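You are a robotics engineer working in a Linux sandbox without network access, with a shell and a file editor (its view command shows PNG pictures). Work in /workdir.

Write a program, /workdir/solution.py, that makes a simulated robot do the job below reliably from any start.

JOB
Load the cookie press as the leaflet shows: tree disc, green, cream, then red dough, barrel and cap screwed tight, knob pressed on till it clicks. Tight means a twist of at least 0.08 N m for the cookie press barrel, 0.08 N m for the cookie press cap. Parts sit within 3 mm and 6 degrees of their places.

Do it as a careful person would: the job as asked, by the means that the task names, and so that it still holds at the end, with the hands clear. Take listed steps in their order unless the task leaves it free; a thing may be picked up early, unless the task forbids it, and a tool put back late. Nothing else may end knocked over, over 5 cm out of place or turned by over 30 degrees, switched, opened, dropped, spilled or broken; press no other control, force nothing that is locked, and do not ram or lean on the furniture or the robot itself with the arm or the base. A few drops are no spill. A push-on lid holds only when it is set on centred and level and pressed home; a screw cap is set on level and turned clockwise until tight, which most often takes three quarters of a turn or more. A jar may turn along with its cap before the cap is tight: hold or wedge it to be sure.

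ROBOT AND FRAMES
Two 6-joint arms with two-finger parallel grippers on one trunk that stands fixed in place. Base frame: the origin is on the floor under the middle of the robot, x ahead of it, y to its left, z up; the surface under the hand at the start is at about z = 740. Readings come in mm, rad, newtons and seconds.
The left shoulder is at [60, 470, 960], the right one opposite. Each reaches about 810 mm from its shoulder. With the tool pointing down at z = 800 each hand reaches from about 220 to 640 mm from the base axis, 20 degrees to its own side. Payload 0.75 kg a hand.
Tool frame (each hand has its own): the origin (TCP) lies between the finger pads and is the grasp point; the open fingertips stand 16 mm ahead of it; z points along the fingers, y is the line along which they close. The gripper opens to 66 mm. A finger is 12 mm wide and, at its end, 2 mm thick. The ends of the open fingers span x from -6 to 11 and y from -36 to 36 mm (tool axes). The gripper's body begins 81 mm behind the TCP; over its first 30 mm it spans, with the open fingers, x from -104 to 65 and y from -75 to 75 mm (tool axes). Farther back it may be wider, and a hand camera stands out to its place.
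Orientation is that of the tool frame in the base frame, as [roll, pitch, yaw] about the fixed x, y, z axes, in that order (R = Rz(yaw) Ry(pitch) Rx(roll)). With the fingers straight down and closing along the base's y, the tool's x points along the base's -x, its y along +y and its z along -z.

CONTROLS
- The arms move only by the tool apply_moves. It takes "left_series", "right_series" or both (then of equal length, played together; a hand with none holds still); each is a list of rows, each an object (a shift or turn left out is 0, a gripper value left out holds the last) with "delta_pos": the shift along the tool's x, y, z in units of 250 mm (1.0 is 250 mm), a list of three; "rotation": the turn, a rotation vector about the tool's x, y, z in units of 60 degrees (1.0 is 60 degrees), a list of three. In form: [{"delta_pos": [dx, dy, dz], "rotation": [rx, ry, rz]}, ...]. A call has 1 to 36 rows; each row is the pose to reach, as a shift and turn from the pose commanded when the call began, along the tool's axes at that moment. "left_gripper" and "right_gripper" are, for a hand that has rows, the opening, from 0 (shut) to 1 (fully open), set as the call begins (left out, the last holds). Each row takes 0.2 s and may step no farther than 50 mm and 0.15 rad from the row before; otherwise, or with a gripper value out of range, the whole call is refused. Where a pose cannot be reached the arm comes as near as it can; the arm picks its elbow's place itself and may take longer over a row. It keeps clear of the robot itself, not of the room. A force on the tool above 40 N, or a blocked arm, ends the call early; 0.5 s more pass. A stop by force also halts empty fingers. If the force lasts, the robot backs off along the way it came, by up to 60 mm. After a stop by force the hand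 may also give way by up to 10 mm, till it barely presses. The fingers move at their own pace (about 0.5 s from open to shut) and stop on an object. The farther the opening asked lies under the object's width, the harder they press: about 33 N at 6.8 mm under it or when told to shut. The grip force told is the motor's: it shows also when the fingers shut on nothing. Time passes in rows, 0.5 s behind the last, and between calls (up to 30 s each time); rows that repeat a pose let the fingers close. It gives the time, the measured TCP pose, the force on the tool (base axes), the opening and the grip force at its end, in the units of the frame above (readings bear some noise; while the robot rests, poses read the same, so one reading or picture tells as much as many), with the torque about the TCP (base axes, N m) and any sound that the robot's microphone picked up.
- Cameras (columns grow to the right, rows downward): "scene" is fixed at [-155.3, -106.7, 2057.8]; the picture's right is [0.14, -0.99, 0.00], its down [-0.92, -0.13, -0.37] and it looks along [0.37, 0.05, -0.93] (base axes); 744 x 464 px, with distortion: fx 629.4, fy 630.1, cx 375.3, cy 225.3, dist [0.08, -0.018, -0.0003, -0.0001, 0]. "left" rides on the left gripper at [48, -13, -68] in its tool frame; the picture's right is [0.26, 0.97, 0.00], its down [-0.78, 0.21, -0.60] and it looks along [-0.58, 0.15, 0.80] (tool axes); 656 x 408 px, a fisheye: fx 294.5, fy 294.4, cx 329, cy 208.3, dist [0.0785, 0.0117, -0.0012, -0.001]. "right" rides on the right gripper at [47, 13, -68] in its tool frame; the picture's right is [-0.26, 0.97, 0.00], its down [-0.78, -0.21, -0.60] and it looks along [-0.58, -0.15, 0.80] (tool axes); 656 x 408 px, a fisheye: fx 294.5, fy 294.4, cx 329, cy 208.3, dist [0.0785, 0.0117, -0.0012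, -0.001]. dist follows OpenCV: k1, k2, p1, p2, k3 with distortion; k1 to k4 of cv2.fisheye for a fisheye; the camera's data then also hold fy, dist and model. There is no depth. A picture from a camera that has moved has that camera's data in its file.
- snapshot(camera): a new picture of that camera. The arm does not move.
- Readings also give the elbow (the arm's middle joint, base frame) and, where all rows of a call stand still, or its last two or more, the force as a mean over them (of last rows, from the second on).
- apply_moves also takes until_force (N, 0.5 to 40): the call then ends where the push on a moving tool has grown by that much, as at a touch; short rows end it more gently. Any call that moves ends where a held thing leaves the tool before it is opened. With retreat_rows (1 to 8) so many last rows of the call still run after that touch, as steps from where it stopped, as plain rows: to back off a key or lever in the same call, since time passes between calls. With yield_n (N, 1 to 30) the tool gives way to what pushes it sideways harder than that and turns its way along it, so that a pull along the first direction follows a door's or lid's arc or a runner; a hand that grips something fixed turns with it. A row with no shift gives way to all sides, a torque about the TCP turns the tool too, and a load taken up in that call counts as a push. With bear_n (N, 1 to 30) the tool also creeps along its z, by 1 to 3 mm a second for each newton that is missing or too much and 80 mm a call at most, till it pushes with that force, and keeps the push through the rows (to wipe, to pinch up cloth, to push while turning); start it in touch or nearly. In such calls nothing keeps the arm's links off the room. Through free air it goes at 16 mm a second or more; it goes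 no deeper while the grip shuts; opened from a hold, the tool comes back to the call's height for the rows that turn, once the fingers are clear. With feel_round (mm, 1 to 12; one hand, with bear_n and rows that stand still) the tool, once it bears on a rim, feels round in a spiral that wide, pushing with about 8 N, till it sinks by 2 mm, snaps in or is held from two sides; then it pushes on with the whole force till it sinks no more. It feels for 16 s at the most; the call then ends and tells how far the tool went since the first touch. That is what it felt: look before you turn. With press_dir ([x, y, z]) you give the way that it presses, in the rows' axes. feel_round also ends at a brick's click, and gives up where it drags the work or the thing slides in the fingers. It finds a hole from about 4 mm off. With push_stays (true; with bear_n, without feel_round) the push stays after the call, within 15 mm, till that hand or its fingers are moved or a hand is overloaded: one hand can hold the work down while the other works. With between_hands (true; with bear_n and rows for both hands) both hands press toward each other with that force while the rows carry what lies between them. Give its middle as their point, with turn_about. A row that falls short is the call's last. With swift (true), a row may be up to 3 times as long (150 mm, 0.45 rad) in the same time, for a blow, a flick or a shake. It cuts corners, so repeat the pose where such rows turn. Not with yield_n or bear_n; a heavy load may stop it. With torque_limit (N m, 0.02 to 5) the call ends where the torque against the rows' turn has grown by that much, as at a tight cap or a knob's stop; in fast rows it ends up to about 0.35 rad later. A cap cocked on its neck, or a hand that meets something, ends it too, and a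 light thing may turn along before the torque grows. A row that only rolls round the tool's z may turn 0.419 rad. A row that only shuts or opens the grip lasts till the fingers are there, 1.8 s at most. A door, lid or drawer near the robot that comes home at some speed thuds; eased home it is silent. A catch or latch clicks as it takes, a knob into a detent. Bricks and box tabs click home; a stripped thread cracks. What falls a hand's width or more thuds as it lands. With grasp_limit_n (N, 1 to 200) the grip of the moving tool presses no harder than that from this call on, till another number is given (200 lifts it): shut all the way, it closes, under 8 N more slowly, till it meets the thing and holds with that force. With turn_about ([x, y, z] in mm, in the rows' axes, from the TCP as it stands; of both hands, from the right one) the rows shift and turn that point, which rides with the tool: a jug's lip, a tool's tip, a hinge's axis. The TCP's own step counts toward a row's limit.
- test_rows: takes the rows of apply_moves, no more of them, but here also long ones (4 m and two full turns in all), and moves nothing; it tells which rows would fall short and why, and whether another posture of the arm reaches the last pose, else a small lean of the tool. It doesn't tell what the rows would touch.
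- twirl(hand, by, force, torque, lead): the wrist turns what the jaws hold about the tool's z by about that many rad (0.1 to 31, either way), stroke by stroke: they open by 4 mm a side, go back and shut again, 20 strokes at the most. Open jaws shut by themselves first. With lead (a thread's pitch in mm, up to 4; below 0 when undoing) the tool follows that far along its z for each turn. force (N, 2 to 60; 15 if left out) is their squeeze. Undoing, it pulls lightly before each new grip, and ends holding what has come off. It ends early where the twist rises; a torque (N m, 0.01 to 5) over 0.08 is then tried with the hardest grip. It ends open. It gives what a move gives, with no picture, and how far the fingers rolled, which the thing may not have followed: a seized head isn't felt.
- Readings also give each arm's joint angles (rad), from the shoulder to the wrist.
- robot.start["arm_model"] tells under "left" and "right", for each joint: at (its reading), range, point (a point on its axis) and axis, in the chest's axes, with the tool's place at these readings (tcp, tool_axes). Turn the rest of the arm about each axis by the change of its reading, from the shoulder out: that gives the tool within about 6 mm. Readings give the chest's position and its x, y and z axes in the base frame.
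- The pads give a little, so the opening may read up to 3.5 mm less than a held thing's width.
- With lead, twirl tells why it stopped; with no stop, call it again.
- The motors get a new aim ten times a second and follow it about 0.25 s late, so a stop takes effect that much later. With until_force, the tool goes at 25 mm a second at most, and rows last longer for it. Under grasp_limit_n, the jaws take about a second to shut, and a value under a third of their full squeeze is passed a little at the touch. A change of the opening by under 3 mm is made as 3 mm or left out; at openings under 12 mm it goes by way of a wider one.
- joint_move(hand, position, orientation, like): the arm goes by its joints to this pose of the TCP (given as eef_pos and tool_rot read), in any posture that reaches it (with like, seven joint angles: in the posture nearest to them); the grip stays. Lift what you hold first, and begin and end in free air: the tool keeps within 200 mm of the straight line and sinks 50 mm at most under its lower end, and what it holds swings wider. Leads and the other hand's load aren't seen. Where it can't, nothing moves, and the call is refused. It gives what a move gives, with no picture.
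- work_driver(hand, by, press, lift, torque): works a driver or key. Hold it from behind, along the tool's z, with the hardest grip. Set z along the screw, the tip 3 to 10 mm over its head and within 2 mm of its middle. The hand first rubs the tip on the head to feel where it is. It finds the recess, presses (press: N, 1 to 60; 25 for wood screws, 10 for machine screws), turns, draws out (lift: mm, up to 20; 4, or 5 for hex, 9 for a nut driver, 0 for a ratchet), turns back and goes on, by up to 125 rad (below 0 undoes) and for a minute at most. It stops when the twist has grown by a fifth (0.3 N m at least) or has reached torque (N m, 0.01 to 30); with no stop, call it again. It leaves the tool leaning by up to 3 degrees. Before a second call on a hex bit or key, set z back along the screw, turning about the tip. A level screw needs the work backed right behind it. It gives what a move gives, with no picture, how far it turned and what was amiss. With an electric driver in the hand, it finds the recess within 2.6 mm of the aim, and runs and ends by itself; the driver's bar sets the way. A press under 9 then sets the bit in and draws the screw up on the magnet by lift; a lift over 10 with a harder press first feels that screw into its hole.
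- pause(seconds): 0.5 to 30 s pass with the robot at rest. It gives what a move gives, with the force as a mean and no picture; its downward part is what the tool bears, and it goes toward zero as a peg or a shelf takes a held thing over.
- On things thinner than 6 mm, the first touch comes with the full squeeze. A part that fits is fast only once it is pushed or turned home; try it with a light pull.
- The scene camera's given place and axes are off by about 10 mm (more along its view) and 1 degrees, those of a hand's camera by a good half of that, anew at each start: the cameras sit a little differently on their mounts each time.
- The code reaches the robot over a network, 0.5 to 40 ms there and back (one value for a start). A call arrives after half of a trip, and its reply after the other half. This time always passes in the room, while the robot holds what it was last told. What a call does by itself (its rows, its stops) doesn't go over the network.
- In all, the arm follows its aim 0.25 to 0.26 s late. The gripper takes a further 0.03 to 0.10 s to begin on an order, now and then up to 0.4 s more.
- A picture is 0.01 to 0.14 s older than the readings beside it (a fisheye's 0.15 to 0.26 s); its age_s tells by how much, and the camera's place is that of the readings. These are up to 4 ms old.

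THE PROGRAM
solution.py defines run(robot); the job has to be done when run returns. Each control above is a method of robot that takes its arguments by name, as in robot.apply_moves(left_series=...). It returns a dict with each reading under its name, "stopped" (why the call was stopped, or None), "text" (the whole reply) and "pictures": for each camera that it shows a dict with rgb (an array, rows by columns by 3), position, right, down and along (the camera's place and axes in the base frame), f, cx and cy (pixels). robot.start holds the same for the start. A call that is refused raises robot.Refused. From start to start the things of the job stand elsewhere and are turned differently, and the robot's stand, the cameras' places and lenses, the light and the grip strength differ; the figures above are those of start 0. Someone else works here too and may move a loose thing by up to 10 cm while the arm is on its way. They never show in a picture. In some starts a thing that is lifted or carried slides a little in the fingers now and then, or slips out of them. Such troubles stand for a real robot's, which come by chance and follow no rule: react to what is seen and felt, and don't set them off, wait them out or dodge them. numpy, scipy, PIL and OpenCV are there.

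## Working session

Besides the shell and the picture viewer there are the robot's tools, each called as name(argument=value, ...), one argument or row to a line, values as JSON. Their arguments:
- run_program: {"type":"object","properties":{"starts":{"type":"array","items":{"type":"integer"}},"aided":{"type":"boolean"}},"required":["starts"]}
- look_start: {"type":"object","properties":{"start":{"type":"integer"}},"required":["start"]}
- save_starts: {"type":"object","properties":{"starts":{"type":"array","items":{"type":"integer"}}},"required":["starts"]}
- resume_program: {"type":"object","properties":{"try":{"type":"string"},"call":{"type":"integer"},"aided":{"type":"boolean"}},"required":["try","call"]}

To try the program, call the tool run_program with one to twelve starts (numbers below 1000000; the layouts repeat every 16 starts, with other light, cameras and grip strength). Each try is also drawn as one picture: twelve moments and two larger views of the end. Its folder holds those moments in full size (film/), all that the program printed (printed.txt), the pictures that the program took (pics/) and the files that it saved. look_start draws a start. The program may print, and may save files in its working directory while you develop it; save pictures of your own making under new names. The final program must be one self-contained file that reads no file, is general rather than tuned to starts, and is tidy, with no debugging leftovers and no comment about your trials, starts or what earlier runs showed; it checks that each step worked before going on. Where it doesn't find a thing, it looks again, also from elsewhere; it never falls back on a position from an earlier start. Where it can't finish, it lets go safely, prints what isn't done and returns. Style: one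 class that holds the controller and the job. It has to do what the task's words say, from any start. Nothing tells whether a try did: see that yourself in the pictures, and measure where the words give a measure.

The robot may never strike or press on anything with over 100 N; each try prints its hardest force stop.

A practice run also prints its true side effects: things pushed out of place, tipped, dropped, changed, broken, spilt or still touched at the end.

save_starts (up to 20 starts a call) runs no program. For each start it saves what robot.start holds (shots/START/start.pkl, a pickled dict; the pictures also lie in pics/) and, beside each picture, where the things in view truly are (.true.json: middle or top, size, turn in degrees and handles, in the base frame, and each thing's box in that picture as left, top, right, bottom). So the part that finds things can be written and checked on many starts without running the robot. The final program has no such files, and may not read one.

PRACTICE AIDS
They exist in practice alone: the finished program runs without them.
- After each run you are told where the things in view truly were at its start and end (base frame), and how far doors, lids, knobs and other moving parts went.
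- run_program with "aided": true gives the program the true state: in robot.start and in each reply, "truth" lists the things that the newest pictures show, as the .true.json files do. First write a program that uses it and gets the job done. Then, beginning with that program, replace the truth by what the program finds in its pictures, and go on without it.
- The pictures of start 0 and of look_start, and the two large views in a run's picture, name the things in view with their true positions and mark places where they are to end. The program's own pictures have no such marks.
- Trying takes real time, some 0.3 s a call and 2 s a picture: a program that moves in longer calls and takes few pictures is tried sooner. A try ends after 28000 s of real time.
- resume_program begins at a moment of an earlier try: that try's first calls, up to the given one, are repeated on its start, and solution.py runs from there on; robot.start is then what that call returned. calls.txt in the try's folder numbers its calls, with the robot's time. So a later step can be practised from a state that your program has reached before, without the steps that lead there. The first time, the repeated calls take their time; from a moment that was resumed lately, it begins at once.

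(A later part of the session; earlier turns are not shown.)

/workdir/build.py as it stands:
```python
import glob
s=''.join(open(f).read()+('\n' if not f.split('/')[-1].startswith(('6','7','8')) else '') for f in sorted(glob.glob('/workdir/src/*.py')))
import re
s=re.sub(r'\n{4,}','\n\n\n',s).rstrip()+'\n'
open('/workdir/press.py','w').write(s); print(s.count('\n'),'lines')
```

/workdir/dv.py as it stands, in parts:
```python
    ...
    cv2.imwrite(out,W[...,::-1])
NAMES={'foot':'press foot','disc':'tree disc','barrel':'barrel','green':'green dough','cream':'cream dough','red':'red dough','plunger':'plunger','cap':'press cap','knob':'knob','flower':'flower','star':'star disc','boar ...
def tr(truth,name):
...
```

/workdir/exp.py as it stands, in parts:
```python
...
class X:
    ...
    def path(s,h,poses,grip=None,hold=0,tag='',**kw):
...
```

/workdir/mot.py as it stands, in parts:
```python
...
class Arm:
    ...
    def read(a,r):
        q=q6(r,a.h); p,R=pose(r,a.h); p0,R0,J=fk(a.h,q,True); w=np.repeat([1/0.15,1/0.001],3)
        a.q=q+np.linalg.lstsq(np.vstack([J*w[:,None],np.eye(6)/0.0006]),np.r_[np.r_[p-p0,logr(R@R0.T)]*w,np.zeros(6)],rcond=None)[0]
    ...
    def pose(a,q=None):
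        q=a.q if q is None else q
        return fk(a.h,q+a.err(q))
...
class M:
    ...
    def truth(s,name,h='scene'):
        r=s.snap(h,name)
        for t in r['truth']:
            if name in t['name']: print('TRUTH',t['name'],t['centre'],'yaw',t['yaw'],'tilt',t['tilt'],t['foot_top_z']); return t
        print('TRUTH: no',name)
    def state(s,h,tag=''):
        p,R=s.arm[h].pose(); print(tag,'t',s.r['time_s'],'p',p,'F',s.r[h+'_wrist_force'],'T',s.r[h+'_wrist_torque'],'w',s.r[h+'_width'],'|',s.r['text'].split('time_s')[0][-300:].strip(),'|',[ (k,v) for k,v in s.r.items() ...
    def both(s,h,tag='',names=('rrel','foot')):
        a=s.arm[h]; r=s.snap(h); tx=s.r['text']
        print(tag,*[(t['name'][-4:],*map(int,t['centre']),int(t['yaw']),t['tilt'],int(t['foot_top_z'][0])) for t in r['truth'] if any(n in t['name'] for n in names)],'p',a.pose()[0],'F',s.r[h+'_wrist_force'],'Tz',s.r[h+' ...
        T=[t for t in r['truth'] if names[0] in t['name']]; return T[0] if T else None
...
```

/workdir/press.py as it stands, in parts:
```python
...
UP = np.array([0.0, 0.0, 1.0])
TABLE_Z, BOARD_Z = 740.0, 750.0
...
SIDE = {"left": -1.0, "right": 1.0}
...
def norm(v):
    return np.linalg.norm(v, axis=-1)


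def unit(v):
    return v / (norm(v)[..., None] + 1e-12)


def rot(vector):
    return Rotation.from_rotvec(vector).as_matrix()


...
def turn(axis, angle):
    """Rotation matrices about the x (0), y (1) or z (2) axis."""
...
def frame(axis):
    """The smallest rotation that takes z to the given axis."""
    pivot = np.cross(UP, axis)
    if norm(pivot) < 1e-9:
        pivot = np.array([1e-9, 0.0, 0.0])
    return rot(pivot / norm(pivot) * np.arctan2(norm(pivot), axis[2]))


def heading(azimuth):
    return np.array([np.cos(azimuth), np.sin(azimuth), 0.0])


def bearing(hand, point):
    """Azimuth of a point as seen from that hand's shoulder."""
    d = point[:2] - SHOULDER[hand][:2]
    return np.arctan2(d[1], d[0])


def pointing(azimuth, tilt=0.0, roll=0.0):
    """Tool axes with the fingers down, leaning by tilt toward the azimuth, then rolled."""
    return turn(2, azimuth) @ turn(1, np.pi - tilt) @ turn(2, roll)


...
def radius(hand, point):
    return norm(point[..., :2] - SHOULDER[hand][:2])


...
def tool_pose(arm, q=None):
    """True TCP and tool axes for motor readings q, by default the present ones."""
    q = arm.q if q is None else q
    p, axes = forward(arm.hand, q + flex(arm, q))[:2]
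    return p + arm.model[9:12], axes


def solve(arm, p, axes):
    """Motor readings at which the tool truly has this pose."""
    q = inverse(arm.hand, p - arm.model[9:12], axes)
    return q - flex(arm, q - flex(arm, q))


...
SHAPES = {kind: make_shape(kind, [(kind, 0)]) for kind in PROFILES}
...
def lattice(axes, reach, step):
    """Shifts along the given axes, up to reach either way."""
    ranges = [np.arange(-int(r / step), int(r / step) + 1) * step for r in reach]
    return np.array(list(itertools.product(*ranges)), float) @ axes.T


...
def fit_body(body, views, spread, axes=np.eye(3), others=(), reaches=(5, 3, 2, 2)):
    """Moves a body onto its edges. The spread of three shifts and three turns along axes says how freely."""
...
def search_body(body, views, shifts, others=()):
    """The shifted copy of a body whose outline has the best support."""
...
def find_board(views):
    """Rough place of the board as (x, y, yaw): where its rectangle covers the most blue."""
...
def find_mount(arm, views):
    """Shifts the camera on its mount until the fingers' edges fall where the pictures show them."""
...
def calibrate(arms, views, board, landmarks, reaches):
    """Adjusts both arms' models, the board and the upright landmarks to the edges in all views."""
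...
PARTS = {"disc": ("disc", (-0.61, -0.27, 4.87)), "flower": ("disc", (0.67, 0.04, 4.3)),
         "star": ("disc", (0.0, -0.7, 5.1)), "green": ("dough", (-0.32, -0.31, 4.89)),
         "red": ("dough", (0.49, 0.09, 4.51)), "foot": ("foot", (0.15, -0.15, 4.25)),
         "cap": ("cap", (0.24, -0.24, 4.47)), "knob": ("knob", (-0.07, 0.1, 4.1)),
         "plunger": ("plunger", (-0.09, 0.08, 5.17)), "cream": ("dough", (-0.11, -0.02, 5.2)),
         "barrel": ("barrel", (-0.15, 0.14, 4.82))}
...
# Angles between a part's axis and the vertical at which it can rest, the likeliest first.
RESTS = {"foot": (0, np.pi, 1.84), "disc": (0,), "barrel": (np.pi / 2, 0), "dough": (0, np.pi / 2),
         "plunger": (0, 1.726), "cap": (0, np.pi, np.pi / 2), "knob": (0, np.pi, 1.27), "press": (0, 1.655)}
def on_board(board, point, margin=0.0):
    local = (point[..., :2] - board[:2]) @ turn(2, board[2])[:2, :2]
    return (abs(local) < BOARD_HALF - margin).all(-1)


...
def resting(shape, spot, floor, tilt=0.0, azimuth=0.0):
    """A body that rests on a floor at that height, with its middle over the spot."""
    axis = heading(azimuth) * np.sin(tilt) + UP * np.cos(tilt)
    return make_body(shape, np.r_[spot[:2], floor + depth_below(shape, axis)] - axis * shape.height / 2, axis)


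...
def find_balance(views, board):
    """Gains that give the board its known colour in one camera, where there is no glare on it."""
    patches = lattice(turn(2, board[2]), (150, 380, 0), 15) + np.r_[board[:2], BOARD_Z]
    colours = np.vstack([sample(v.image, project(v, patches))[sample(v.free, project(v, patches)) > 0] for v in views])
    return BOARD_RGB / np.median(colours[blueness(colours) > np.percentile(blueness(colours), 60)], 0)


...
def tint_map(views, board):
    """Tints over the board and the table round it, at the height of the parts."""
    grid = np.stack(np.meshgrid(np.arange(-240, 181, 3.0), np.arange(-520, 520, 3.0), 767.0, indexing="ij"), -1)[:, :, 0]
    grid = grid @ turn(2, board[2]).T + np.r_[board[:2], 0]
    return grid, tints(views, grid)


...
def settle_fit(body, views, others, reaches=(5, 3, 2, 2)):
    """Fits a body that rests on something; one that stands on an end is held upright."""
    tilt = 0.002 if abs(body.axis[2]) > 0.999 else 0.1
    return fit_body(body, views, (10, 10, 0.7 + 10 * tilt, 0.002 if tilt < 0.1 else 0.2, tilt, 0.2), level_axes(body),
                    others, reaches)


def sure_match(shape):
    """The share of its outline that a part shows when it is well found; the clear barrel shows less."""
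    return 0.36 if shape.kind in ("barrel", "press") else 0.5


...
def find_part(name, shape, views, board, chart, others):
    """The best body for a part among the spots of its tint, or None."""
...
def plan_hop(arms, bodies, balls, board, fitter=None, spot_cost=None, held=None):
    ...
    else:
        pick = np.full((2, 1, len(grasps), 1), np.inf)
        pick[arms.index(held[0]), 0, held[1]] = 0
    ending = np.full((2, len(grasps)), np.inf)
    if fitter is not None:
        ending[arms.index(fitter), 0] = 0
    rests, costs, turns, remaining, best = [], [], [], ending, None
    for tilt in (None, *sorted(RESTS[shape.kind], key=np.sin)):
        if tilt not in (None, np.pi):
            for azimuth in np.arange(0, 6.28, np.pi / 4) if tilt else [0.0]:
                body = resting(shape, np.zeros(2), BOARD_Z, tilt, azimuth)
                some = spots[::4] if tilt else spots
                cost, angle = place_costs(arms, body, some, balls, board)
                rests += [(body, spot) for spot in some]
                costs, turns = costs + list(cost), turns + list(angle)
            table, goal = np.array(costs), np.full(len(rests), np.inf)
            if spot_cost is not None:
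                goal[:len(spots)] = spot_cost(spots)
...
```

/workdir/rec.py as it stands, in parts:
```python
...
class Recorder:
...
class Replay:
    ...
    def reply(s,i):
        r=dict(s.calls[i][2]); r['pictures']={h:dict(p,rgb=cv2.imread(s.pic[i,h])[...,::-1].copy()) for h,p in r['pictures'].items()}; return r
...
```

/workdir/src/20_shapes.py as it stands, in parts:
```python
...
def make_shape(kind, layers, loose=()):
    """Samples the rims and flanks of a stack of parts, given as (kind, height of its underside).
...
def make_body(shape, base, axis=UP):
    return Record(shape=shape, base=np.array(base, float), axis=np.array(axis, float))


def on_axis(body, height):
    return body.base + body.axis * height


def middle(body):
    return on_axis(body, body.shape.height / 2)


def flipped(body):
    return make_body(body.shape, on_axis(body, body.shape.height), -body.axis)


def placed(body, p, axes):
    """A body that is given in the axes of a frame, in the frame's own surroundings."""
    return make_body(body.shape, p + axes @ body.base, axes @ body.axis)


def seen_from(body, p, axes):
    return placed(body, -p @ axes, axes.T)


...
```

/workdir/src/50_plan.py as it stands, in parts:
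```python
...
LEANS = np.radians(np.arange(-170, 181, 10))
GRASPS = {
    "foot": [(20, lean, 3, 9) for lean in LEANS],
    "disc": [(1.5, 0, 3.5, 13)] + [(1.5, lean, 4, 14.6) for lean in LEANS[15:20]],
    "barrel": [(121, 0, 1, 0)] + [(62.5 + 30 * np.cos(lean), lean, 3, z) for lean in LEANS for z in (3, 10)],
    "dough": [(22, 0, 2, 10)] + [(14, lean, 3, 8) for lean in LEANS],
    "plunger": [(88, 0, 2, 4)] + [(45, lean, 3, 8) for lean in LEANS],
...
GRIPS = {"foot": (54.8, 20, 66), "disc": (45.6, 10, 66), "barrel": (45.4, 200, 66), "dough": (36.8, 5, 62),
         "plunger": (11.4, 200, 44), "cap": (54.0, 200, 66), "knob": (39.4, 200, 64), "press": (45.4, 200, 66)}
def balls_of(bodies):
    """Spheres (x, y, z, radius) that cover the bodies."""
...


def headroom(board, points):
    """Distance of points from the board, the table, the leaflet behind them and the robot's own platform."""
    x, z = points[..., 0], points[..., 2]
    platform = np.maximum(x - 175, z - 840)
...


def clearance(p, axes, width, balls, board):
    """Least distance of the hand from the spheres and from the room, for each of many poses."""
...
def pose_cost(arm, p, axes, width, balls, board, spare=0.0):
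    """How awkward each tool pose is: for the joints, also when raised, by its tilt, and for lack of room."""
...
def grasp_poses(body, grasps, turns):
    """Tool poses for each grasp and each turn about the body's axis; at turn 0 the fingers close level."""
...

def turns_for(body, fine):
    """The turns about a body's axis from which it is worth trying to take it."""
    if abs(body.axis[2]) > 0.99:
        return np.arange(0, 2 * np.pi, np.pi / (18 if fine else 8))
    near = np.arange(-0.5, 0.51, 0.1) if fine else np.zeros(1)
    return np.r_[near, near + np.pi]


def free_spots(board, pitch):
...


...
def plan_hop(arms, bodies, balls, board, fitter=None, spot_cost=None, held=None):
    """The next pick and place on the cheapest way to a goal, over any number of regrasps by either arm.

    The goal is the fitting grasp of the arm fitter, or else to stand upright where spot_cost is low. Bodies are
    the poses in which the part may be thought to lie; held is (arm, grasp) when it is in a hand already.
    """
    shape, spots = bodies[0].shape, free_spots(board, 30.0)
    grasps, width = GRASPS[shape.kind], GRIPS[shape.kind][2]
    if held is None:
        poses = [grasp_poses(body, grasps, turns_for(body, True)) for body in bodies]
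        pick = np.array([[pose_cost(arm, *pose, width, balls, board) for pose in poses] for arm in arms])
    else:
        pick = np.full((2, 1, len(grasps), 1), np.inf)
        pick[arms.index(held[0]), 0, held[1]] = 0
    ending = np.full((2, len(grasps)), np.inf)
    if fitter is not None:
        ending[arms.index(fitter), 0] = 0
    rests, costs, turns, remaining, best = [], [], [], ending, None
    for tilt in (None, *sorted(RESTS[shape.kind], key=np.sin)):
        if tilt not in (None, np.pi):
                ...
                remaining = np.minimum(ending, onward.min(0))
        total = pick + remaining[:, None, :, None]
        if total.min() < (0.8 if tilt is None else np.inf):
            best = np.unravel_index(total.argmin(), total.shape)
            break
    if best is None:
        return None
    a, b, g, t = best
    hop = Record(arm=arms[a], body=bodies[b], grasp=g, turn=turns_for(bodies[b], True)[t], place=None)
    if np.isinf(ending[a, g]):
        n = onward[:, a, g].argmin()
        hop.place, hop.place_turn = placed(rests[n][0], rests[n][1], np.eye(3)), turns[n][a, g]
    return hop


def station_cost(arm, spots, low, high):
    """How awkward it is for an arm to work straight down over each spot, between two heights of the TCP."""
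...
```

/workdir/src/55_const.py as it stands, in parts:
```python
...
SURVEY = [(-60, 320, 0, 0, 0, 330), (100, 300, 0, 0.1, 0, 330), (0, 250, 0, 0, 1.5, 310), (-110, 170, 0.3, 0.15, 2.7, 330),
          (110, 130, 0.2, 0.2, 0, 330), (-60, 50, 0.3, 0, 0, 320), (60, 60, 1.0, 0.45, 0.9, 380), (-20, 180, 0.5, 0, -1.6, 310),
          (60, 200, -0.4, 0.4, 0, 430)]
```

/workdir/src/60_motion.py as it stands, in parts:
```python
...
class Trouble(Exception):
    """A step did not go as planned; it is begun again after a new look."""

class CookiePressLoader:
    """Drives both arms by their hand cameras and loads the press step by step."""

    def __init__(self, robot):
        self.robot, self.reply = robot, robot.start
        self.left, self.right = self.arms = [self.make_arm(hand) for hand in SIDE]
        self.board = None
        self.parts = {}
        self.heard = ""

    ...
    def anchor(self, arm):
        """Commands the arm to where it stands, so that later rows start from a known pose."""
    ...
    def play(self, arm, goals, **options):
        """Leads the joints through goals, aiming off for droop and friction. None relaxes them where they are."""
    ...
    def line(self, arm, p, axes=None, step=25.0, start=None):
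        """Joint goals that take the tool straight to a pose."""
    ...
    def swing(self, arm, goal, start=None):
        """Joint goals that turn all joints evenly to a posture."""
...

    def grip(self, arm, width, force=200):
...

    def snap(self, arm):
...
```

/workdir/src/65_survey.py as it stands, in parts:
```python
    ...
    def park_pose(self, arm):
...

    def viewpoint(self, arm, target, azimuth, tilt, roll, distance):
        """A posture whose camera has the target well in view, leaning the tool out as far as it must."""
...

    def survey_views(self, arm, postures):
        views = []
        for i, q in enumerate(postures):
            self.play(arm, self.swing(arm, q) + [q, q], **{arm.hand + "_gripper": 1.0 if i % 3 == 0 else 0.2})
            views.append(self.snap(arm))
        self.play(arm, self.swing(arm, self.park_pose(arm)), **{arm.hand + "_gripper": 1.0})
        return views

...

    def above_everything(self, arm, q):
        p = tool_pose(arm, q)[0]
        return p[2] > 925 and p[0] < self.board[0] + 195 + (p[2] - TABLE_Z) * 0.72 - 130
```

```bash
cd /workdir; python3 - <<'E'
s=open('src/50_plan.py').read()
s=s.replace('''def turns_for(''','''def grasped(shape, grasp):
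    """The body, in tool axes, as a grasp is meant to hold it."""
    height, lean, x, z = GRASPS[shape.kind][grasp]
    axis = np.array([-np.sin(lean), 0, -np.cos(lean)])
    return make_body(shape, np.array([x, 0, z]) - axis * height, axis)


def tool_for(held, target, axes):
    """The tool pose nearest to axes that puts a body, given in tool axes, on its target pose."""
    axes = axes @ frame(target.axis @ axes @ frame(held.axis) if False else UP) if False else axes
    pivot = np.cross(axes @ held.axis, target.axis)
    axes = rot(unit(pivot) * np.arctan2(norm(pivot), axes @ held.axis @ target.axis)) @ axes
    return target.base - axes @ held.base, axes


def turns_for(''').replace('''    axes = axes @ frame(target.axis @ axes @ frame(held.axis) if False else UP) if False else axes
''','')
s=s.replace('''    hop = Record(arm=arms[a], body=bodies[b], grasp=g, turn=turns_for(bodies[b], True)[t], place=None)
''','''    hop = Record(arm=arms[a], body=bodies[b], grasp=g, axes=poses[b][1][g, t], place=None)
''')
s=s.replace('''        hop.place, hop.place_turn = placed(rests[n][0], rests[n][1], np.eye(3)), turns[n][a, g]
''','''        hop.place = placed(*rests[n], np.eye(3))
        hop.place_axes = grasp_poses(hop.place, grasps[g:g + 1], [turns[n][a, g]])[1][0, 0]
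''')
s=s.replace('''    if held is None:
        poses = [grasp_poses(body, grasps, turns_for(body, True)) for body in bodies]
''','''    poses = [grasp_poses(body, grasps, turns_for(body, True)) for body in bodies]
    if held is None:
''')
open('src/50_plan.py','w').write(s)

s=open('src/60_motion.py').read()
s=s.replace('''        self.parts = {}
''','''        self.parts, self.fixtures, self.press_views = {}, [], []
''')
s+='''    def ease(self, arm, p, axes, back=UP * 14, learn=True):
        """Comes to rest at a pose from a little way back, each joint beyond its friction."""
        goal = solve(arm, p, axes)
        lead = solve(arm, p + back, axes) - goal
        if np.isnan(lead).any():
            raise Trouble("a pose is out of reach")
        lead = np.where(lead < -0.002, -1, 1) * np.maximum(abs(lead), [0.006, 0.01, 0.01, 0.012, 0.012, 0.012])
        ramp = [goal + lead * t for t in (1, 0.7, 0.45, 0.25, 0.1, 0, 0, 0)]
        self.play(arm, self.line(arm, *tool_pose(arm, ramp[0]))[:-1] + ramp + [None])
        if learn:
            arm.trim = np.clip(arm.trim + 0.5 * (arm.q - goal), -0.012, 0.012)

    def yield_to_work(self, arm):
        """Takes all strain off an arm that touches something, leaving it where it is."""
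        arm.goal, arm.push = arm.q, 0.0
        self.play(arm, [None, None])

    def raised(self, arm, q, level):
        """The posture with the tool lifted to a level, drawn in toward the shoulder as far as it must be."""
        p, axes = tool_pose(arm, q)
        inward = -heading(bearing(arm.hand, p)) * np.arange(0, 200, 15.0)[:, None]
        options = solve(arm, p + UP * max(level - p[2], 0) + inward, np.tile(axes, (len(inward), 1, 1)))
        able = (options[:, 2] > min(q[2], 0.6) - 0.01) & (abs(options - q).max(1) < 1.2)
        return options[able.argmax()] if able.any() else q

    def room_along(self, arm, postures, balls):
        """The least gap that the hand and what it holds keep from everything on a path."""
        p, axes = tool_pose(arm, np.array(postures))
        gap = clearance(p, axes, arm.width if arm.held else 66, balls, self.board).min()
        for *centre, size in balls_of([arm.held.body] if arm.held else []):
            points = p + axes @ centre
            gap = min(gap, headroom(self.board, points).min() - size, (norm(points[:, None] - balls[:, :3]) - balls[:, 3]).min() - size)
        return gap

    def travel(self, arm, goal, opening=None, rest=2):
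        """Goes to a posture by the lowest way that is clear: up, across and down."""
        if np.isnan(goal).any():
            raise Trouble("a pose is out of reach")
        for other in self.arms:
            if other is not arm and not other.held and abs(other.goal - self.park_pose(other)).max() > 0.1:
                self.follow_route(other, self.park_pose(other), 66, 0)
        self.follow_route(arm, goal, opening, rest)

    def follow_route(self, arm, goal, opening, rest):
        balls, routes = balls_of([*self.parts.values(), *self.fixtures]), []
        for level in (0, 830, 860, 890, 920, 950, 985, 1020, 1060, 1100):
            up, down = self.raised(arm, arm.goal, level), self.raised(arm, goal, level)
            crossing = self.swing(arm, down, up)
            routes.append((self.room_along(arm, crossing, balls), self.swing(arm, up) + crossing + self.swing(arm, goal, down)))
            if routes[-1][0] > 18:
                break
        options = {} if opening is None else {arm.hand + "_gripper": opening / 66}
        self.play(arm, max(routes, key=lambda route: route[0])[1] + [goal] * rest, **options)

    def back_off(self, arm, distance):
        p, axes = tool_pose(arm, arm.goal)
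        self.play(arm, self.line(arm, p - axes[:, 2] * distance, step=15))

    def lift(self, arm, height, step=12.0):
        self.play(arm, self.line(arm, tool_pose(arm, arm.goal)[0] + UP * height, step=step))

'''
open('src/60_motion.py','w').write(s)

s=open('src/65_survey.py').read()
a=s.index('    def survey_views(')
s=s[:a]+'''    def above_everything(self, arm, q):
        p = tool_pose(arm, q)[0]
        return p[2] > 925 and p[0] < self.board[0] + 195 + (p[2] - TABLE_Z) * 0.72 - 130

    def board_postures(self, arm):
        s = SIDE[arm.hand]
        postures = [self.viewpoint(arm, np.r_[self.board[:2] + [ahead, -s * aside], BOARD_Z], s * azimuth, tilt, s * roll, distance)
                    for ahead, aside, azimuth, tilt, roll, distance in SURVEY]
        return [q for q in postures if q is not None and self.above_everything(arm, q)]

    def survey_views(self, arm, postures):
        views = []
        for i, q in enumerate(postures):
            self.play(arm, self.swing(arm, q) + [q, q], **{arm.hand + "_gripper": 1.0 if i % 3 == 0 else 0.2})
            views.append(self.snap(arm))
        self.play(arm, self.swing(arm, self.park_pose(arm)), **{arm.hand + "_gripper": 1.0})
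        return views

    def survey(self):
        """Looks the board over with both hand cameras, calibrates the arms by it and finds the parts."""
        for arm in self.arms:
            self.anchor(arm)
            self.play(arm, self.line(arm, np.r_[tool_pose(arm)[0][:2], max(tool_pose(arm)[0][2], 1040)]))
            self.play(arm, self.swing(arm, self.park_pose(arm)))
        views = []
        for arm in self.arms:
            s = SIDE[arm.hand]
            mine = self.survey_views(arm, [solve(arm, np.array([x, -s * y, 1040.0]), pointing(0.0))
                                           for x, y in ((230, 390), (400, 300), (260, 100))])
            find_mount(arm, mine)
            views += mine
        self.board = find_board(views)
        for arm in self.arms:
            views += self.survey_views(arm, self.board_postures(arm))
        calibrate(self.arms, views, self.board, [], (60, 40, 25, 15, 8, 4, 3))
        for arm in self.arms:
            arm.balance = find_balance([view for view in views if view.arm is arm], self.board)
        chart = tint_map(views, self.board)
        for name, (kind, _) in PARTS.items():
            body = find_part(name, SHAPES[kind], views, self.board, chart, self.others(name))
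            if body is not None:
                self.parts[name] = body
        landmarks = [body for body in self.parts.values() if body.axis[2] > 0.999 and body.match > 0.5]
        for body in landmarks:
            body.axis, body.base[2] = UP, np.round(body.base[2], -1)
        calibrate(self.arms, views, self.board, landmarks, (4, 3, 2, 2))
        self.fixtures = [self.parts[name] for name in ("disc", "flower", "star") if name in self.parts]
        for name in PARTS:
            if name not in self.parts:
                self.look_for(name)

    def others(self, name):
        return [body for other, body in self.parts.items() if other != name]

    def screens(self, name, view):
        """The bodies that may hide a part in a view, with the one in that hand."""
        near = [body for body in self.others(name) if norm(middle(body) - middle(self.parts[name])) < 220]
        return near + ([placed(view.arm.held.body, *tool_pose(view.arm, view.q))] if view.arm.held else [])

    def refit(self, name, views, reach=7.0):
        """Finds a part again in close views, near where it was."""
        body, screens = self.parts[name], self.screens(name, views[-1])
        body = settle_fit(search_body(body, views, lattice(np.eye(3), (reach, reach, 0), 0.7), screens), views, screens)
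        if body.match < 0.7 * sure_match(body.shape):
            raise Lost(name)
        self.parts[name] = body
        return body

    def look_for(self, name):
        """Searches for a part, first round the place where it was last seen and then all over the board."""
        old = self.parts.get(name)
        shape, views = old.shape if old else SHAPES[PARTS[name][0]], []
        rounds = [(arm, self.board_postures(arm)) for arm in self.arms]
        if old:
            spot = np.r_[middle(old)[:2], BOARD_Z]
            arm = min(self.arms, key=lambda arm: radius(arm.hand, spot))
            azimuth = bearing(arm.hand, spot)
            postures = [self.viewpoint(arm, spot + heading(azimuth + angle) * 45, azimuth, 0.0, roll, 340)
                        for angle, roll in ((0, 0), (2.1, 0.9), (-2.1, -0.9), (3.14, 0))]
            rounds = [(arm, [q for q in postures if q is not None and self.above_everything(arm, q)])] + rounds[::1 if arm is self.left else -1]
        best = None
        for arm, postures in rounds:
            for q in postures:
                self.travel(arm, q, 66 if len(views) % 2 else 14)
                views.append(self.snap(arm))
            best = find_part(name, shape, views, self.board, tint_map(views, self.board), self.others(name)) if views else None
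            if best is not None and best.match > sure_match(shape):
                break
        if best is None:
            raise Trouble("the %s is nowhere to be seen" % name)
        self.parts[name] = best

'''
open('src/65_survey.py','w').write(s)
s=open('src/60_motion.py').read()
s=s.replace('''class CookiePressLoader:''','''class Lost(Trouble):
    """A part is not where it was thought to be."""


class CookiePressLoader:''')
open('src/60_motion.py','w').write(s)
E
cat > src/70_handle.py <<'E'
    # ------------------------------------------------------------ picking and placing

    def check_grip(self, arm):
        """Makes sure that the fingers still stand as wide as the part that they should hold."""
        held = arm.held
        if not -4.5 - 3 * (held.body.shape.kind == "dough") < arm.width - GRIPS[held.body.shape.kind][0] < 2.5:
            raise Lost(held.name)

    def gauge(self, arm, view):
        """Measures how the held part sits between the fingers."""
        self.check_grip(arm)
        p, axes = tool_pose(arm, view.q)
        body = search_body(placed(arm.held.body, p, axes), [view], lattice(axes, (5, 0, 7), 0.6))
        body = fit_body(body, [view], (3, 0.3, 3, 0.003, 0.06, 0.003), axes, reaches=(7, 4, 3, 3))
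        arm.held.match = body.match
        arm.held.body = seen_from(body, p, axes)

    def pick(self, name, hop):
        """Looks at a part twice on the way in, takes it and lifts it."""
        arm, axes, self.parts[name] = hop.arm, hop.axes, hop.body
        meant, (_, force, opening) = grasped(hop.body.shape, hop.grasp), GRIPS[hop.body.shape.kind]
        p, axes = tool_for(meant, hop.body, axes)
        far = [q for q in (solve(arm, p - axes[:, 2] * back, axes) for back in (95, 80, 65, 50)) if q[2] > 0.5]
        self.travel(arm, far[0] if far else np.full(6, np.nan), opening)
        p, axes = tool_for(meant, self.refit(name, [self.snap(arm)]), axes)
        self.ease(arm, p - axes[:, 2] * 36, axes)
        p, axes = tool_for(meant, self.refit(name, [self.snap(arm)], 4.0), axes)
        self.ease(arm, p, axes, unit(UP - axes[:, 2]) * 14, learn=False)
        self.grip(arm, 0, force)
        self.play(arm, [None] * 2)
        body = seen_from(self.parts.pop(name), *tool_pose(arm))
        body.axis = unit(body.axis * [1, 0, 1])
        body.base[1] = 0
        arm.held = Record(name=name, body=body, grasp=hop.grasp)
        self.check_grip(arm)
        self.lift(arm, 30)

    def let_go(self, arm):
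        """Opens the fingers and notes where the part was left."""
        held, arm.held = arm.held, None
        self.parts[held.name] = placed(held.body, *tool_pose(arm))
        self.grip(arm, GRIPS[held.body.shape.kind][2])

    def put(self, arm, hop):
        """Sets the held part down on the board."""
        name = arm.held.name
        p, axes = tool_for(arm.held.body, hop.place, hop.place_axes)
        self.travel(arm, solve(arm, p + UP * 35, axes), rest=0)
        self.ease(arm, p + UP * 20, axes)
        self.gauge(arm, self.snap(arm))
        p, axes = tool_for(arm.held.body, hop.place, axes)
        self.ease(arm, p - UP * 1.5, axes, learn=False)
        self.yield_to_work(arm)
        self.let_go(arm)
        self.parts[name] = resting(hop.place.shape, middle(self.parts[name]), BOARD_Z, np.arccos(hop.place.axis[2]),
                                   np.arctan2(hop.place.axis[1], hop.place.axis[0]))
        self.back_off(arm, 50)

    def plan(self, name, either_end=False, **goal):
        holder = next((arm for arm in self.arms if arm.held and arm.held.name == name), None)
        body = placed(holder.held.body, *tool_pose(holder)) if holder else self.parts[name]
        bodies = [body, flipped(body)] if either_end and not holder else [body]
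        hop = plan_hop(self.arms, bodies, balls_of(self.others(name) + self.fixtures * (name != "disc")), self.board,
                       held=(holder, holder.held.grasp) if holder else None, **goal)
        if hop is None:
            raise Trouble("no way to take the %s" % name)
        return hop

    def fetch(self, name, arm, either_end=False):
        """Gets a part into an arm's fitting grasp, setting it down on the way as often as needed."""
        for _ in range(6):
            hop = self.plan(name, either_end, fitter=arm)
            if not hop.arm.held:
                self.pick(name, hop)
            if hop.place is None:
                return
            self.put(hop.arm, hop)
        raise Trouble("the %s can't be brought to hand" % name)

    def shift(self, name, spot_cost):
        """Stands a part upright on a spot of low cost, unless it stands well already."""
        for _ in range(6):
            body = self.parts.get(name)
            if body and body.axis[2] > 0.99 and on_board(self.board, body.base, 30) and \
                    np.isfinite(spot_cost(body.base + lattice(np.eye(3), (8, 8, 0), 8.0))).any():
                return
            hop = self.plan(name, PARTS[name][0] == "dough", spot_cost=spot_cost)
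            if not hop.arm.held:
                self.pick(name, hop)
            self.put(hop.arm, hop)
        raise Trouble("the %s can't be brought to its place" % name)

E
cat > src/75_fit.py <<'E'
    # ------------------------------------------------------------ work on the press

    @property
    def press(self):
        return self.parts["foot"]

    def grow_press(self, name):
        """Counts a part as fitted."""
        self.parts.pop(name, None)
        self.fitted.append(name)
        layers = [(PARTS[part][0], SEATS[part]) for part in ["foot"] + self.fitted]
        rigid = [layer for layer in layers if layer[0] in ("foot", "barrel", "cap")]
        self.press.shape = make_shape("press" if "barrel" in self.fitted else "foot", rigid, [x for x in layers if x not in rigid])

    def work_axes(self, arm, height):
        """Tool axes for work straight over the press, rolled away from tall neighbours if need be."""
        rolls = np.array([0, 0.5, -0.5, 1, -1, 1.5, -1.5])
        axes = pointing(np.full(len(rolls), bearing(arm.hand, self.press.base)), 0.0, rolls)
        cost = pose_cost(arm, self.press.base + UP * height, axes, 66, balls_of(self.others("foot")), self.board)
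        return axes[(cost + 0.05 * abs(rolls)).argmin()]

    def inspect(self, arm):
        """Measures the press with the empty hand from three places above it."""
        axes, views = self.work_axes(arm, self.press.shape.height), []
        for x, y, z in ((-12, 0, 70), (-8, 22, 42), (-8, -22, 42)):
            p = on_axis(self.press, self.press.shape.height) + axes @ [x, y, -z]
            if views:
                self.play(arm, self.line(arm, p, axes) + [solve(arm, p, axes)] * 2)
            else:
                self.travel(arm, solve(arm, p, axes), 66)
            views.append(self.snap(arm))
            self.refit("foot", views, 14.0 if len(views) == 1 else 1.0)
        self.press_views = views
        return views

    def inside(self, name, spread):
        """Fits a part at its seat in the press, from the views of the last inspection."""
        body = make_body(SHAPES[PARTS[name][0]], on_axis(self.press, SEATS[name]))
        return fit_body(body, self.press_views, spread, others=[self.press], reaches=(6, 4, 3, 2))

    def present(self, arm, level, centre=None):
        """Brings the held part's underside over a level of the press and measures both. Returns the mouth and tool axes."""
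        before, mouth = self.press.base.copy(), np.r_[(self.press.base if centre is None else centre)[:2], self.press.base[2] + level]
        target = make_body(arm.held.body.shape, mouth)
        p, axes = tool_for(arm.held.body, target, self.work_axes(arm, level))
        self.travel(arm, solve(arm, p + UP * 35 - axes[:, 0] * 14, axes))
        view = self.snap(arm)
        self.gauge(arm, view)
        kept = self.press
        if norm(self.refit("foot", [view]).base - before) < 2.0:
            self.parts["foot"] = kept
        target.base = mouth = mouth + self.press.base - before
        p, axes = tool_for(arm.held.body, target, axes)
        self.ease(arm, p + UP * 12, axes)
        self.gauge(arm, self.snap(arm))
        return mouth, tool_for(arm.held.body, target, axes)[1]

    def height_of(self, arm, tip=0.0):
        return on_axis(placed(arm.held.body, *tool_pose(arm)), tip)[2]

    def aim(self, arm, mouth, axes, tip=0.0, gap=4.0):
        """Stops the held part's point at height tip a gap above the mouth, so that the shoulder alone lowers it in."""
        point, reach = on_axis(arm.held.body, tip), radius(arm.hand, mouth)
        goal = solve(arm, mouth - axes @ point, axes) - SHOULDER_ONLY * gap / reach
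        for _ in range(7):
            self.ease(arm, *tool_pose(arm, goal))
            p, now = tool_pose(arm, arm.q + SHOULDER_ONLY * (self.height_of(arm, tip) - mouth[2]) / reach)
            if norm((p + now @ point - mouth)[:2]) < 0.35:
                return

    def sink(self, arm, level, tip=0.0):
        """Lowers the held part's point to a level with the shoulder alone; returns how far it stays above."""
        drop = SHOULDER_ONLY * (self.height_of(arm, tip) - level) / radius(arm.hand, tool_pose(arm)[0])
        self.play(arm, [arm.goal + drop * t for t in (0.25, 0.5, 0.75, 1, 1)])
        return self.height_of(arm, tip) - level

    def enter(self, arm, mouth, axes, depth, tip=0.0):
        """Lowers the held part into a mouth, trying a little to each side where it lands on the rim."""
        for x, y in DITHER:
            self.aim(arm, mouth + [x, y, 0], axes, tip)
            if self.sink(arm, mouth[2] - depth, tip) < depth - 2.5:
                return
            self.check_grip(arm)
        raise Trouble("the %s doesn't go in" % arm.held.name)

    def bear(self, arm, force):
        """Pushes down with about that force from where the arm stands."""
        if not arm.push:
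            arm.goal = arm.q
        arm.push, arm.way = force, np.array([0, 1.0, 1, 0, 0, 0])
        self.play(arm, [arm.goal] * 3)

    def screw_down(self, arm):
        """Turns the held part clockwise, stroke by stroke, until the wrist lags; returns whether it got tight."""
        roll = np.eye(6)[5] * SIDE[arm.hand]
        for _ in range(5):
            self.bear(arm, 10)
            while arm.goal @ roll < 2.55:
                self.play(arm, self.swing(arm, arm.goal + roll * min(0.88, 2.6 - arm.goal @ roll)))
                if (arm.goal - arm.q) @ roll > 0.018:
                    self.yield_to_work(arm)
                    return True
            self.yield_to_work(arm)
            self.grip(arm, 66)
            self.play(arm, self.swing(arm, arm.goal - roll * 5.2))
            self.grip(arm, 0)
            self.check_grip(arm)
        return False

    def finish_with(self, arm):
        """Leaves the held part on the press and takes the hand up."""
        name = arm.held.name
        self.let_go(arm)
        self.press.base[:2] = middle(self.parts[name])[:2] if name in ("barrel", "cap") else self.press.base[:2]
        self.grow_press(name)
        self.lift(arm, max(on_axis(self.press, self.press.shape.height)[2] + 40 - tool_pose(arm)[0][2], 25), 20)

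E
cat > src/80_job.py <<'E'
    # ------------------------------------------------------------ the steps

    def fit_disc(self):
        arm = self.left
        self.shift("foot", lambda spots: station_cost(arm, spots, 785, 935))
        self.inspect(arm)
        self.fetch("disc", arm)
        mouth, axes = self.present(arm, 28 + 5)
        self.aim(arm, mouth, axes, gap=0.0)
        self.finish_with(arm)
        self.inspect(arm)
        self.inside("disc", (1, 1, 4, 0.2, 0.2, 0.2))

    def fit_barrel(self):
        arm = self.left
        for attempt in range(3):
            self.fetch("barrel", arm, either_end=attempt == 0)
            mouth, axes = self.present(arm, 28)
            self.enter(arm, mouth, axes, 6)
            self.bear(arm, 6)
            depth = mouth[2] - self.height_of(arm)
            if depth < 11 and self.screw_down(arm):
                self.finish_with(arm)
                return
            self.yield_to_work(arm)
            self.lift(arm, 45, 5)
            arm.held.body, arm.held.grasp = flipped(arm.held.body), len(GRASPS["barrel"]) - 1
        raise Trouble("the barrel doesn't get tight")

    def move_press(self):
        """Takes the press to where the right arm can work over it and the left one can reach its rod."""
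        spots = free_spots(self.board, 30.0)
        near = {name: norm(spots[:, :2] - middle(body)[:2]) for name, body in self.parts.items() if name != "foot"}
        cost = station_cost(self.right, spots, 890, 1005) + np.where(radius("left", spots) < 765, 0, np.inf)
        for name, distance in near.items():
            cost += np.where(distance < 110, 1 if name in SEATS else np.inf, np.maximum(170 - distance, 0) * 0.002)
        station = spots[cost.argmin()]
        for name in near:
            if near[name][cost.argmin()] < 110:
                self.shift(name, lambda spots: station_cost(self.right, spots, 770, 860)
                           + np.where(norm((spots - station)[:, :2]) > 140, 0, np.inf))
        self.shift("foot", lambda spots: np.where(norm((spots - station)[:, :2]) < 10, 0, np.inf))
        self.inspect(self.right)

    def fit_dough(self, name):
        arm = self.right
        self.fetch(name, arm, either_end=True)
        mouth, axes = self.present(arm, MOUTH)
        self.enter(arm, mouth, axes, 6)
        self.finish_with(arm)
        self.inspect(arm)
        self.inside(name, (1.5, 1.5, 5, 0.02, 0.02, 0.02))

    def fit_plunger(self):
        arm = self.right
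        self.fetch("plunger", arm)
        mouth, axes = self.present(arm, MOUTH)
        self.enter(arm, mouth, axes, 5)
        self.lift(arm, on_axis(self.press, SEATS["plunger"])[2] + 3 - self.height_of(arm), 5)
        self.finish_with(arm)
        self.inspect(arm)

    def rod_top(self):
        return on_axis(self.inside("plunger", (1, 1, 3, 0.02, 0.02, 0.02)), SHAPES["plunger"].height)

    def fit_cap(self):
        arm, top = self.right, self.rod_top()
        self.fetch("cap", arm)
        before = self.press.base.copy()
        mouth, axes = self.present(arm, top[2] - before[2], top)
        self.enter(arm, mouth, axes, 6, tip=15)
        mouth = on_axis(self.press, MOUTH)
        self.play(arm, self.line(arm, tool_for(arm.held.body, make_body(SHAPES["cap"], mouth + UP * 18), axes)[0], axes, 6))
        self.enter(arm, mouth, axes, 6)
        if not self.screw_down(arm):
            raise Trouble("the cap doesn't get tight")
        self.finish_with(arm)
        self.inspect(arm)

    def clamp_rod(self, arm):
        """Holds the rod from the side, the fingers resting on the cap, so that the dough is spared the push."""
        axes, boss = pointing(bearing(arm.hand, self.press.base), np.pi / 2), SEATS["cap"] + SHAPES["cap"].height
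        look = solve(arm, on_axis(self.press, boss - 15) - axes[:, 2] * 85, axes)
        self.play(arm, self.swing(arm, solve(arm, on_axis(self.press, boss + 18) - axes[:, 2] * 110, axes)))
        self.ease(arm, *tool_pose(arm, look))
        view = self.snap(arm)
        seen = search_body(self.press, [view], lattice(axes, (7, 7, 6), 1.0))
        seen = fit_body(seen, [view], (3, 3, 2, 0.01, 0.01, 0.01), axes)
        p = on_axis(seen, boss + 17) - axes[:, 2] * 6
        self.play(arm, self.line(arm, p - axes[:, 2] * 60, axes), **{arm.hand + "_gripper": 0.6})
        self.ease(arm, p, axes, unit(UP - axes[:, 2]) * 8, learn=False)
        self.grip(arm, 17)
        self.lift(arm, -18, 3)
        self.play(arm, [arm.goal] * 3, **{arm.hand + "_gripper": 0.0})
        self.play(arm, [arm.goal] * 3)

    def unclamp_rod(self, arm):
        self.play(arm, [arm.goal] * 2, **{arm.hand + "_gripper": 17 / 66})
        self.yield_to_work(arm)
        self.lift(arm, 8, 3)
        self.grip(arm, 40)
        self.back_off(arm, 110)
        self.play(arm, self.swing(arm, self.park_pose(arm)))

    def fit_knob(self):
        arm, top = self.right, self.rod_top()
        self.fetch("knob", arm)
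        mouth, axes = self.present(arm, top[2] - self.press.base[2], top)
        self.enter(arm, mouth, axes, 6)
        self.sink(arm, mouth[2] - 9)
        self.clamp_rod(self.left)
        self.heard = ""
        for force in range(8, 31, 4):
            self.bear(arm, force)
            if "snap" in self.heard:
                break
        self.yield_to_work(arm)
        self.finish_with(arm)
        self.unclamp_rod(self.left)

    def run(self):
        self.survey()
        self.fit_disc()
        self.fit_barrel()
        self.move_press()
        for name in ("green", "cream", "red"):
            self.fit_dough(name)
        self.fit_plunger()
        self.fit_cap()
        self.fit_knob()
        self.travel(self.right, self.park_pose(self.right))

E
cat >> src/55_const.py <<'E'
# Height of each part's underside over the foot's, when it is fitted, and of the barrel's mouth.
SEATS = {"foot": 0, "disc": 11, "barrel": 14, "green": 14, "cream": 42, "red": 70, "plunger": 98, "cap": 127, "knob": 185.5}
MOUTH = 139.0
SHOULDER_ONLY = np.eye(6)[1]
DITHER = [(0, 0), (0, 0), (0.9, 0), (-0.9, 0), (0, 0.9), (0, -0.9)]
E
sed -i 's/self.parts, self.fixtures, self.press_views = {}, \[\], \[\]/self.parts, self.fixtures, self.fitted, self.press_views = {}, [], [], []/' src/60_motion.py
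python3 - <<'E'
s=open('/workdir/src/50_plan.py').read()
s=s.replace('for lean in LEANS for z in (3, 10)],','for lean in LEANS for z in (10, 3)],')
open('/workdir/src/50_plan.py','w').write(s)
E
python3 build.py; cat src/55_const.py; cat solution.py
```

```text
1457 lines
# Survey views: the spot aimed at, from the board's middle (ahead, to the arm's own side); the tool's
# azimuth, tilt and roll; the camera's distance.
SURVEY = [(-60, 320, 0, 0, 0, 330), (100, 300, 0, 0.1, 0, 330), (0, 250, 0, 0, 1.5, 310), (-110, 170, 0.3, 0.15, 2.7, 330),
          (110, 130, 0.2, 0.2, 0, 330), (-60, 50, 0.3, 0, 0, 320), (60, 60, 1.0, 0.45, 0.9, 380), (-20, 180, 0.5, 0, -1.6, 310),
          (60, 200, -0.4, 0.4, 0, 430)]

# Height of each part's underside over the foot's, when it is fitted, and of the barrel's mouth.
SEATS = {"foot": 0, "disc": 11, "barrel": 14, "green": 14, "cream": 42, "red": 70, "plunger": 98, "cap": 127, "knob": 185.5}
MOUTH = 139.0
SHOULDER_ONLY = np.eye(6)[1]
DITHER = [(0, 0), (0, 0), (0.9, 0), (-0.9, 0), (0, 0.9), (0, -0.9)]
import sys; sys.path.insert(0,'/workdir')
from press import *; from rec import *
def run(robot):
    r=Recorder(robot)
    try:
        m=CookiePressLoader(r); v=m.survey(); print(len(v),m.board,[a.model[12:15] for a in m.arms])
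    finally: r.save()
```

```bash
cd /workdir; python3 - <<'E'
s=open('src/50_plan.py').read()
s=s.replace("if tilt not in (None, np.pi):","if tilt is not None:").replace("np.pi / 4) if tilt else [0.0]","np.pi / 4) if np.sin(tilt) > 0.01 else [0.0]")
open('src/50_plan.py','w').write(s)
s=open('src/40_find.py').read()
s=s.replace('"barrel": (np.pi / 2, 0)','"barrel": (np.pi / 2, 0, np.pi)')
open('src/40_find.py','w').write(s)
E
python3 build.py
cat > dev.py <<'E'
import sys,copy,time,traceback,pickle; sys.path.insert(0,'/workdir')
import press; from press import *; from rec import *
np.set_printoptions(precision=1,suppress=True,linewidth=220)
NAMES={'foot':'press foot','disc':'tree disc','barrel':'barrel','green':'green dough','cream':'cream dough','red':'red dough','plunger':'plunger','cap':'press cap','knob':'knob','flower':'flower','star':'star disc'}
def short(k):
    for n,v in NAMES.items():
        if v in k: return n
def bs(b): return '%s t%.1f%s'%(b.base,np.degrees(np.arccos(np.clip(b.axis[2],-1,1))),' m%.2f'%b.match if hasattr(b,'match') else '')
def hs(b): return '%s lean%.1f'%(b.base,np.degrees(np.arctan2(-b.axis[0],-b.axis[2])))
def fmt(x):
    if isinstance(x,Record):
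        if hasattr(x,'hand'): return x.hand
        if hasattr(x,'place'): return 'hop(%s g%d%s -> %s)'%(x.arm.hand,x.grasp,' lean%.0f'%np.degrees(GRASPS[x.body.shape.kind][x.grasp][1]),bs(x.place) if x.place else None)
        if hasattr(x,'shape'): return bs(x)
        return 'v%d'%getattr(x,'n',-1)
    if isinstance(x,(list,tuple)): return '['+','.join(fmt(v) for v in x[:4])+']'
    if isinstance(x,np.ndarray): return str(x) if x.size==3 else '.'
    if isinstance(x,float): return '%.2f'%x
    return 'fn' if callable(x) else str(x)
class Dev(CookiePressLoader):
    depth=0
    def __init__(s,robot,log='log.txt'):
        s.f=open(log,'w'); s.n=0; s.seen={}; s.views=[]; s.fits=[]; s.t0=time.time(); super().__init__(robot)
    def say(s,*a): print('%4d %6.1f'%(getattr(s.robot,'i',None) if isinstance(s.robot,Replay) else len(s.robot.calls),s.reply['time_s']),'  '*s.depth,*a,file=s.f,flush=True)
    def note(s,r):
        super().note(r)
        if r['stopped']: s.say('STOPPED',r['stopped'])
        if 'heard' in r['text']: s.say('HEARD',r['text'][r['text'].find('heard'):])
    def snap(s,arm):
        v=super().snap(arm); v.n=len(s.views); v.call=(s.robot.i if isinstance(s.robot,Replay) else len(s.robot.calls))-1
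        r=s.robot.calls[v.call][2]; T={short(t['name']):t for t in r.get('truth') or [] if short(t['name'])}
        s.views.append(dict(call=v.call,hand=arm.hand,q=v.q,width=v.width,truth=T))
        held=[a.held.name for a in s.arms if a.held]
        for n,t in T.items():
            c=np.array(t['centre']); o=s.seen.get(n)
            if n not in held and o is not None and (norm(c-o[0])>2.5 or abs(t['tilt']-o[1])>2): s.say('   TRUTH',n,o[0],'->',c,'tilt',t['tilt'],'(v%d)'%v.n)
            s.seen[n]=(c,t['tilt'])
        for a in s.arms:
            if a.held and a.held.name in T and s.board is not None and a is arm:
                t=T[a.held.name]; p,R=tool_pose(a); s.say('   truth in hand',R.T@(s.tomodel(t['centre'])-p),'tilt',t['tilt'],'w',a.width)
        return v
    def tomodel(s,p):
        if not hasattr(s,'tb'): s.tb=[t for k,t in s.robot.truth.items() if 'board' in k][0]
        return turn(2,s.board[2]-np.radians(s.tb['yaw']+90))@(np.array(p,float)-np.r_[s.tb['centre'][:2],0])+np.r_[s.board[:2],0]
    def save(s): pickle.dump(dict(views=s.views,fits=s.fits,arms=s.arms,board=s.board),open('dev.pkl','wb'))
def wrap(name,post=None,enter=False):
    f=getattr(CookiePressLoader,name,None)
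    if f is None: return
    def g(s,*a,**k):
        args=' '.join(fmt(x) for x in a)
        if enter: s.say('>',name,args)
        s.depth+=enter
        try: r=f(s,*a,**k)
        except Exception as e: s.depth-=enter; s.say('!',name,args,repr(e)); raise
        s.depth-=enter
        if not enter or r is not None or post: s.say('=',name,'' if enter else args,'' if r is None else '-> '+fmt(r),post(s,*a) if post else '')
        return r
    setattr(Dev,name,g)
for n in 'fit_disc fit_barrel move_press fit_dough fit_plunger fit_cap fit_knob pick put inspect present enter screw_down clamp_rod unclamp_rod look_for recover finish_with load flatten_disc'.split(): wrap(n,enter=True)
for n in 'refit inside plan sink'.split(): wrap(n)
wrap('survey',lambda s:' '.join('\n      %s %s'%(n,bs(b)) for n,b in s.parts.items())+' real %.0f'%(time.time()-s.t0),True)
wrap('gauge',lambda s,a,v:hs(a.held.body)+' mid %s m%.2f'%(middle(a.held.body),a.held.match))
wrap('grip',lambda s,a,*x:'w %.1f z %.1f'%(a.width,tool_pose(a)[0][2]))
wrap('bear',lambda s,a,*x:'z %.1f F %s'%(s.height_of(a),s.reply[a.hand+'_wrist_force']))
_ease=CookiePressLoader.ease
def ease(s,arm,p,axes,*a,**k):
    _ease(s,arm,p,axes,*a,**k); s.say('   ease',tool_pose(arm)[0]-p,'trim',arm.trim*1000)
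Dev.ease=ease
_play=CookiePressLoader.play
def play(s,arm,goals,**k):
    _play(s,arm,goals,**k)
    if arm.push and arm.held and len(goals)>3: s.say('   twist lag %.0f z %.1f w %.1f'%((arm.goal-arm.q)[5]*1000*SIDE[arm.hand],s.height_of(arm),arm.width))
Dev.play=play
def drive(robot):
    r=Recorder(robot); m=Dev(r); fb=press.fit_body
    def fit(body,views,spread,axes=np.eye(3),others=(),reaches=(5,3,2,2)):
        b=fb(body,views,spread,axes,others,reaches)
        if m.parts or m.fixtures: 
            if m.fixtures: m.fits.append(dict(who=sys._getframe(1).f_code.co_name+'/'+sys._getframe(2).f_code.co_name,body=copy.copy(body),views=[v.n for v in views],spread=spread,axes=axes,others=[copy.copy(o) for o in others],reaches=reaches,result=make_body(b.shape,b.base,b.axis),match=b.match))
        return b
    press.fit_body=fit
    try: m.run(); print('done',m.reply['time_s'],'real %.0f'%(time.time()-m.t0))
    except Exception as e: m.say(traceback.format_exc()); print('EXC',repr(e)[:200],m.fitted)
    finally: r.save(); m.save()
E
cat > solution.py <<'E'
import sys; sys.path.insert(0,'/workdir')
import dev
def run(robot): dev.drive(robot)
E
cat > /tmp/t7.py <<'E'
import dev,rec,os; os.chdir('/tmp')
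m=dev.Dev(rec.Replay('/workdir/runs/037_start33'))
try: m.run()
except rec.Done as e: print('Done',e)
print(open('log.txt').read())
E
./py /tmp/t7.py
```

```text
1457 lines
Done (57, 'apply_moves')
   0    0.0  > survey 
  57  110.5  = survey   
      disc [388. 147. 760.] t0.0 m0.74 
      flower [388.6  62.  760. ] t0.0 m0.77 
      star [387.4 232.5 760. ] t0.0 m0.80 
      green [ 497.2 -476.7  750. ] t0.0 m0.77 
      red [ 367.6 -212.1  750. ] t0.0 m0.86 
      foot [ 546.6 -124.7  750. ] t0.0 m0.66 
      cap [ 559.1 -339.3  750. ] t0.0 m0.61 
      knob [580.8 192.6 750. ] t0.0 m0.66 
      plunger [ 517.1 -224.2  750. ] t0.0 m0.74 
      cream [ 453.9 -216.4  750. ] t0.0 m0.73 
      barrel [621.2  -8.5 774.2] t88.9 m0.42 real 10
  57  110.5  > fit_disc 
  57  110.5    = plan foot False -> hop(right g20 lean30 -> [340.2 -69.1 750. ] t0.0) 
  57  110.5    > pick foot hop(right g20 lean30 -> [340.2 -69.1 750. ] t0.0)
```

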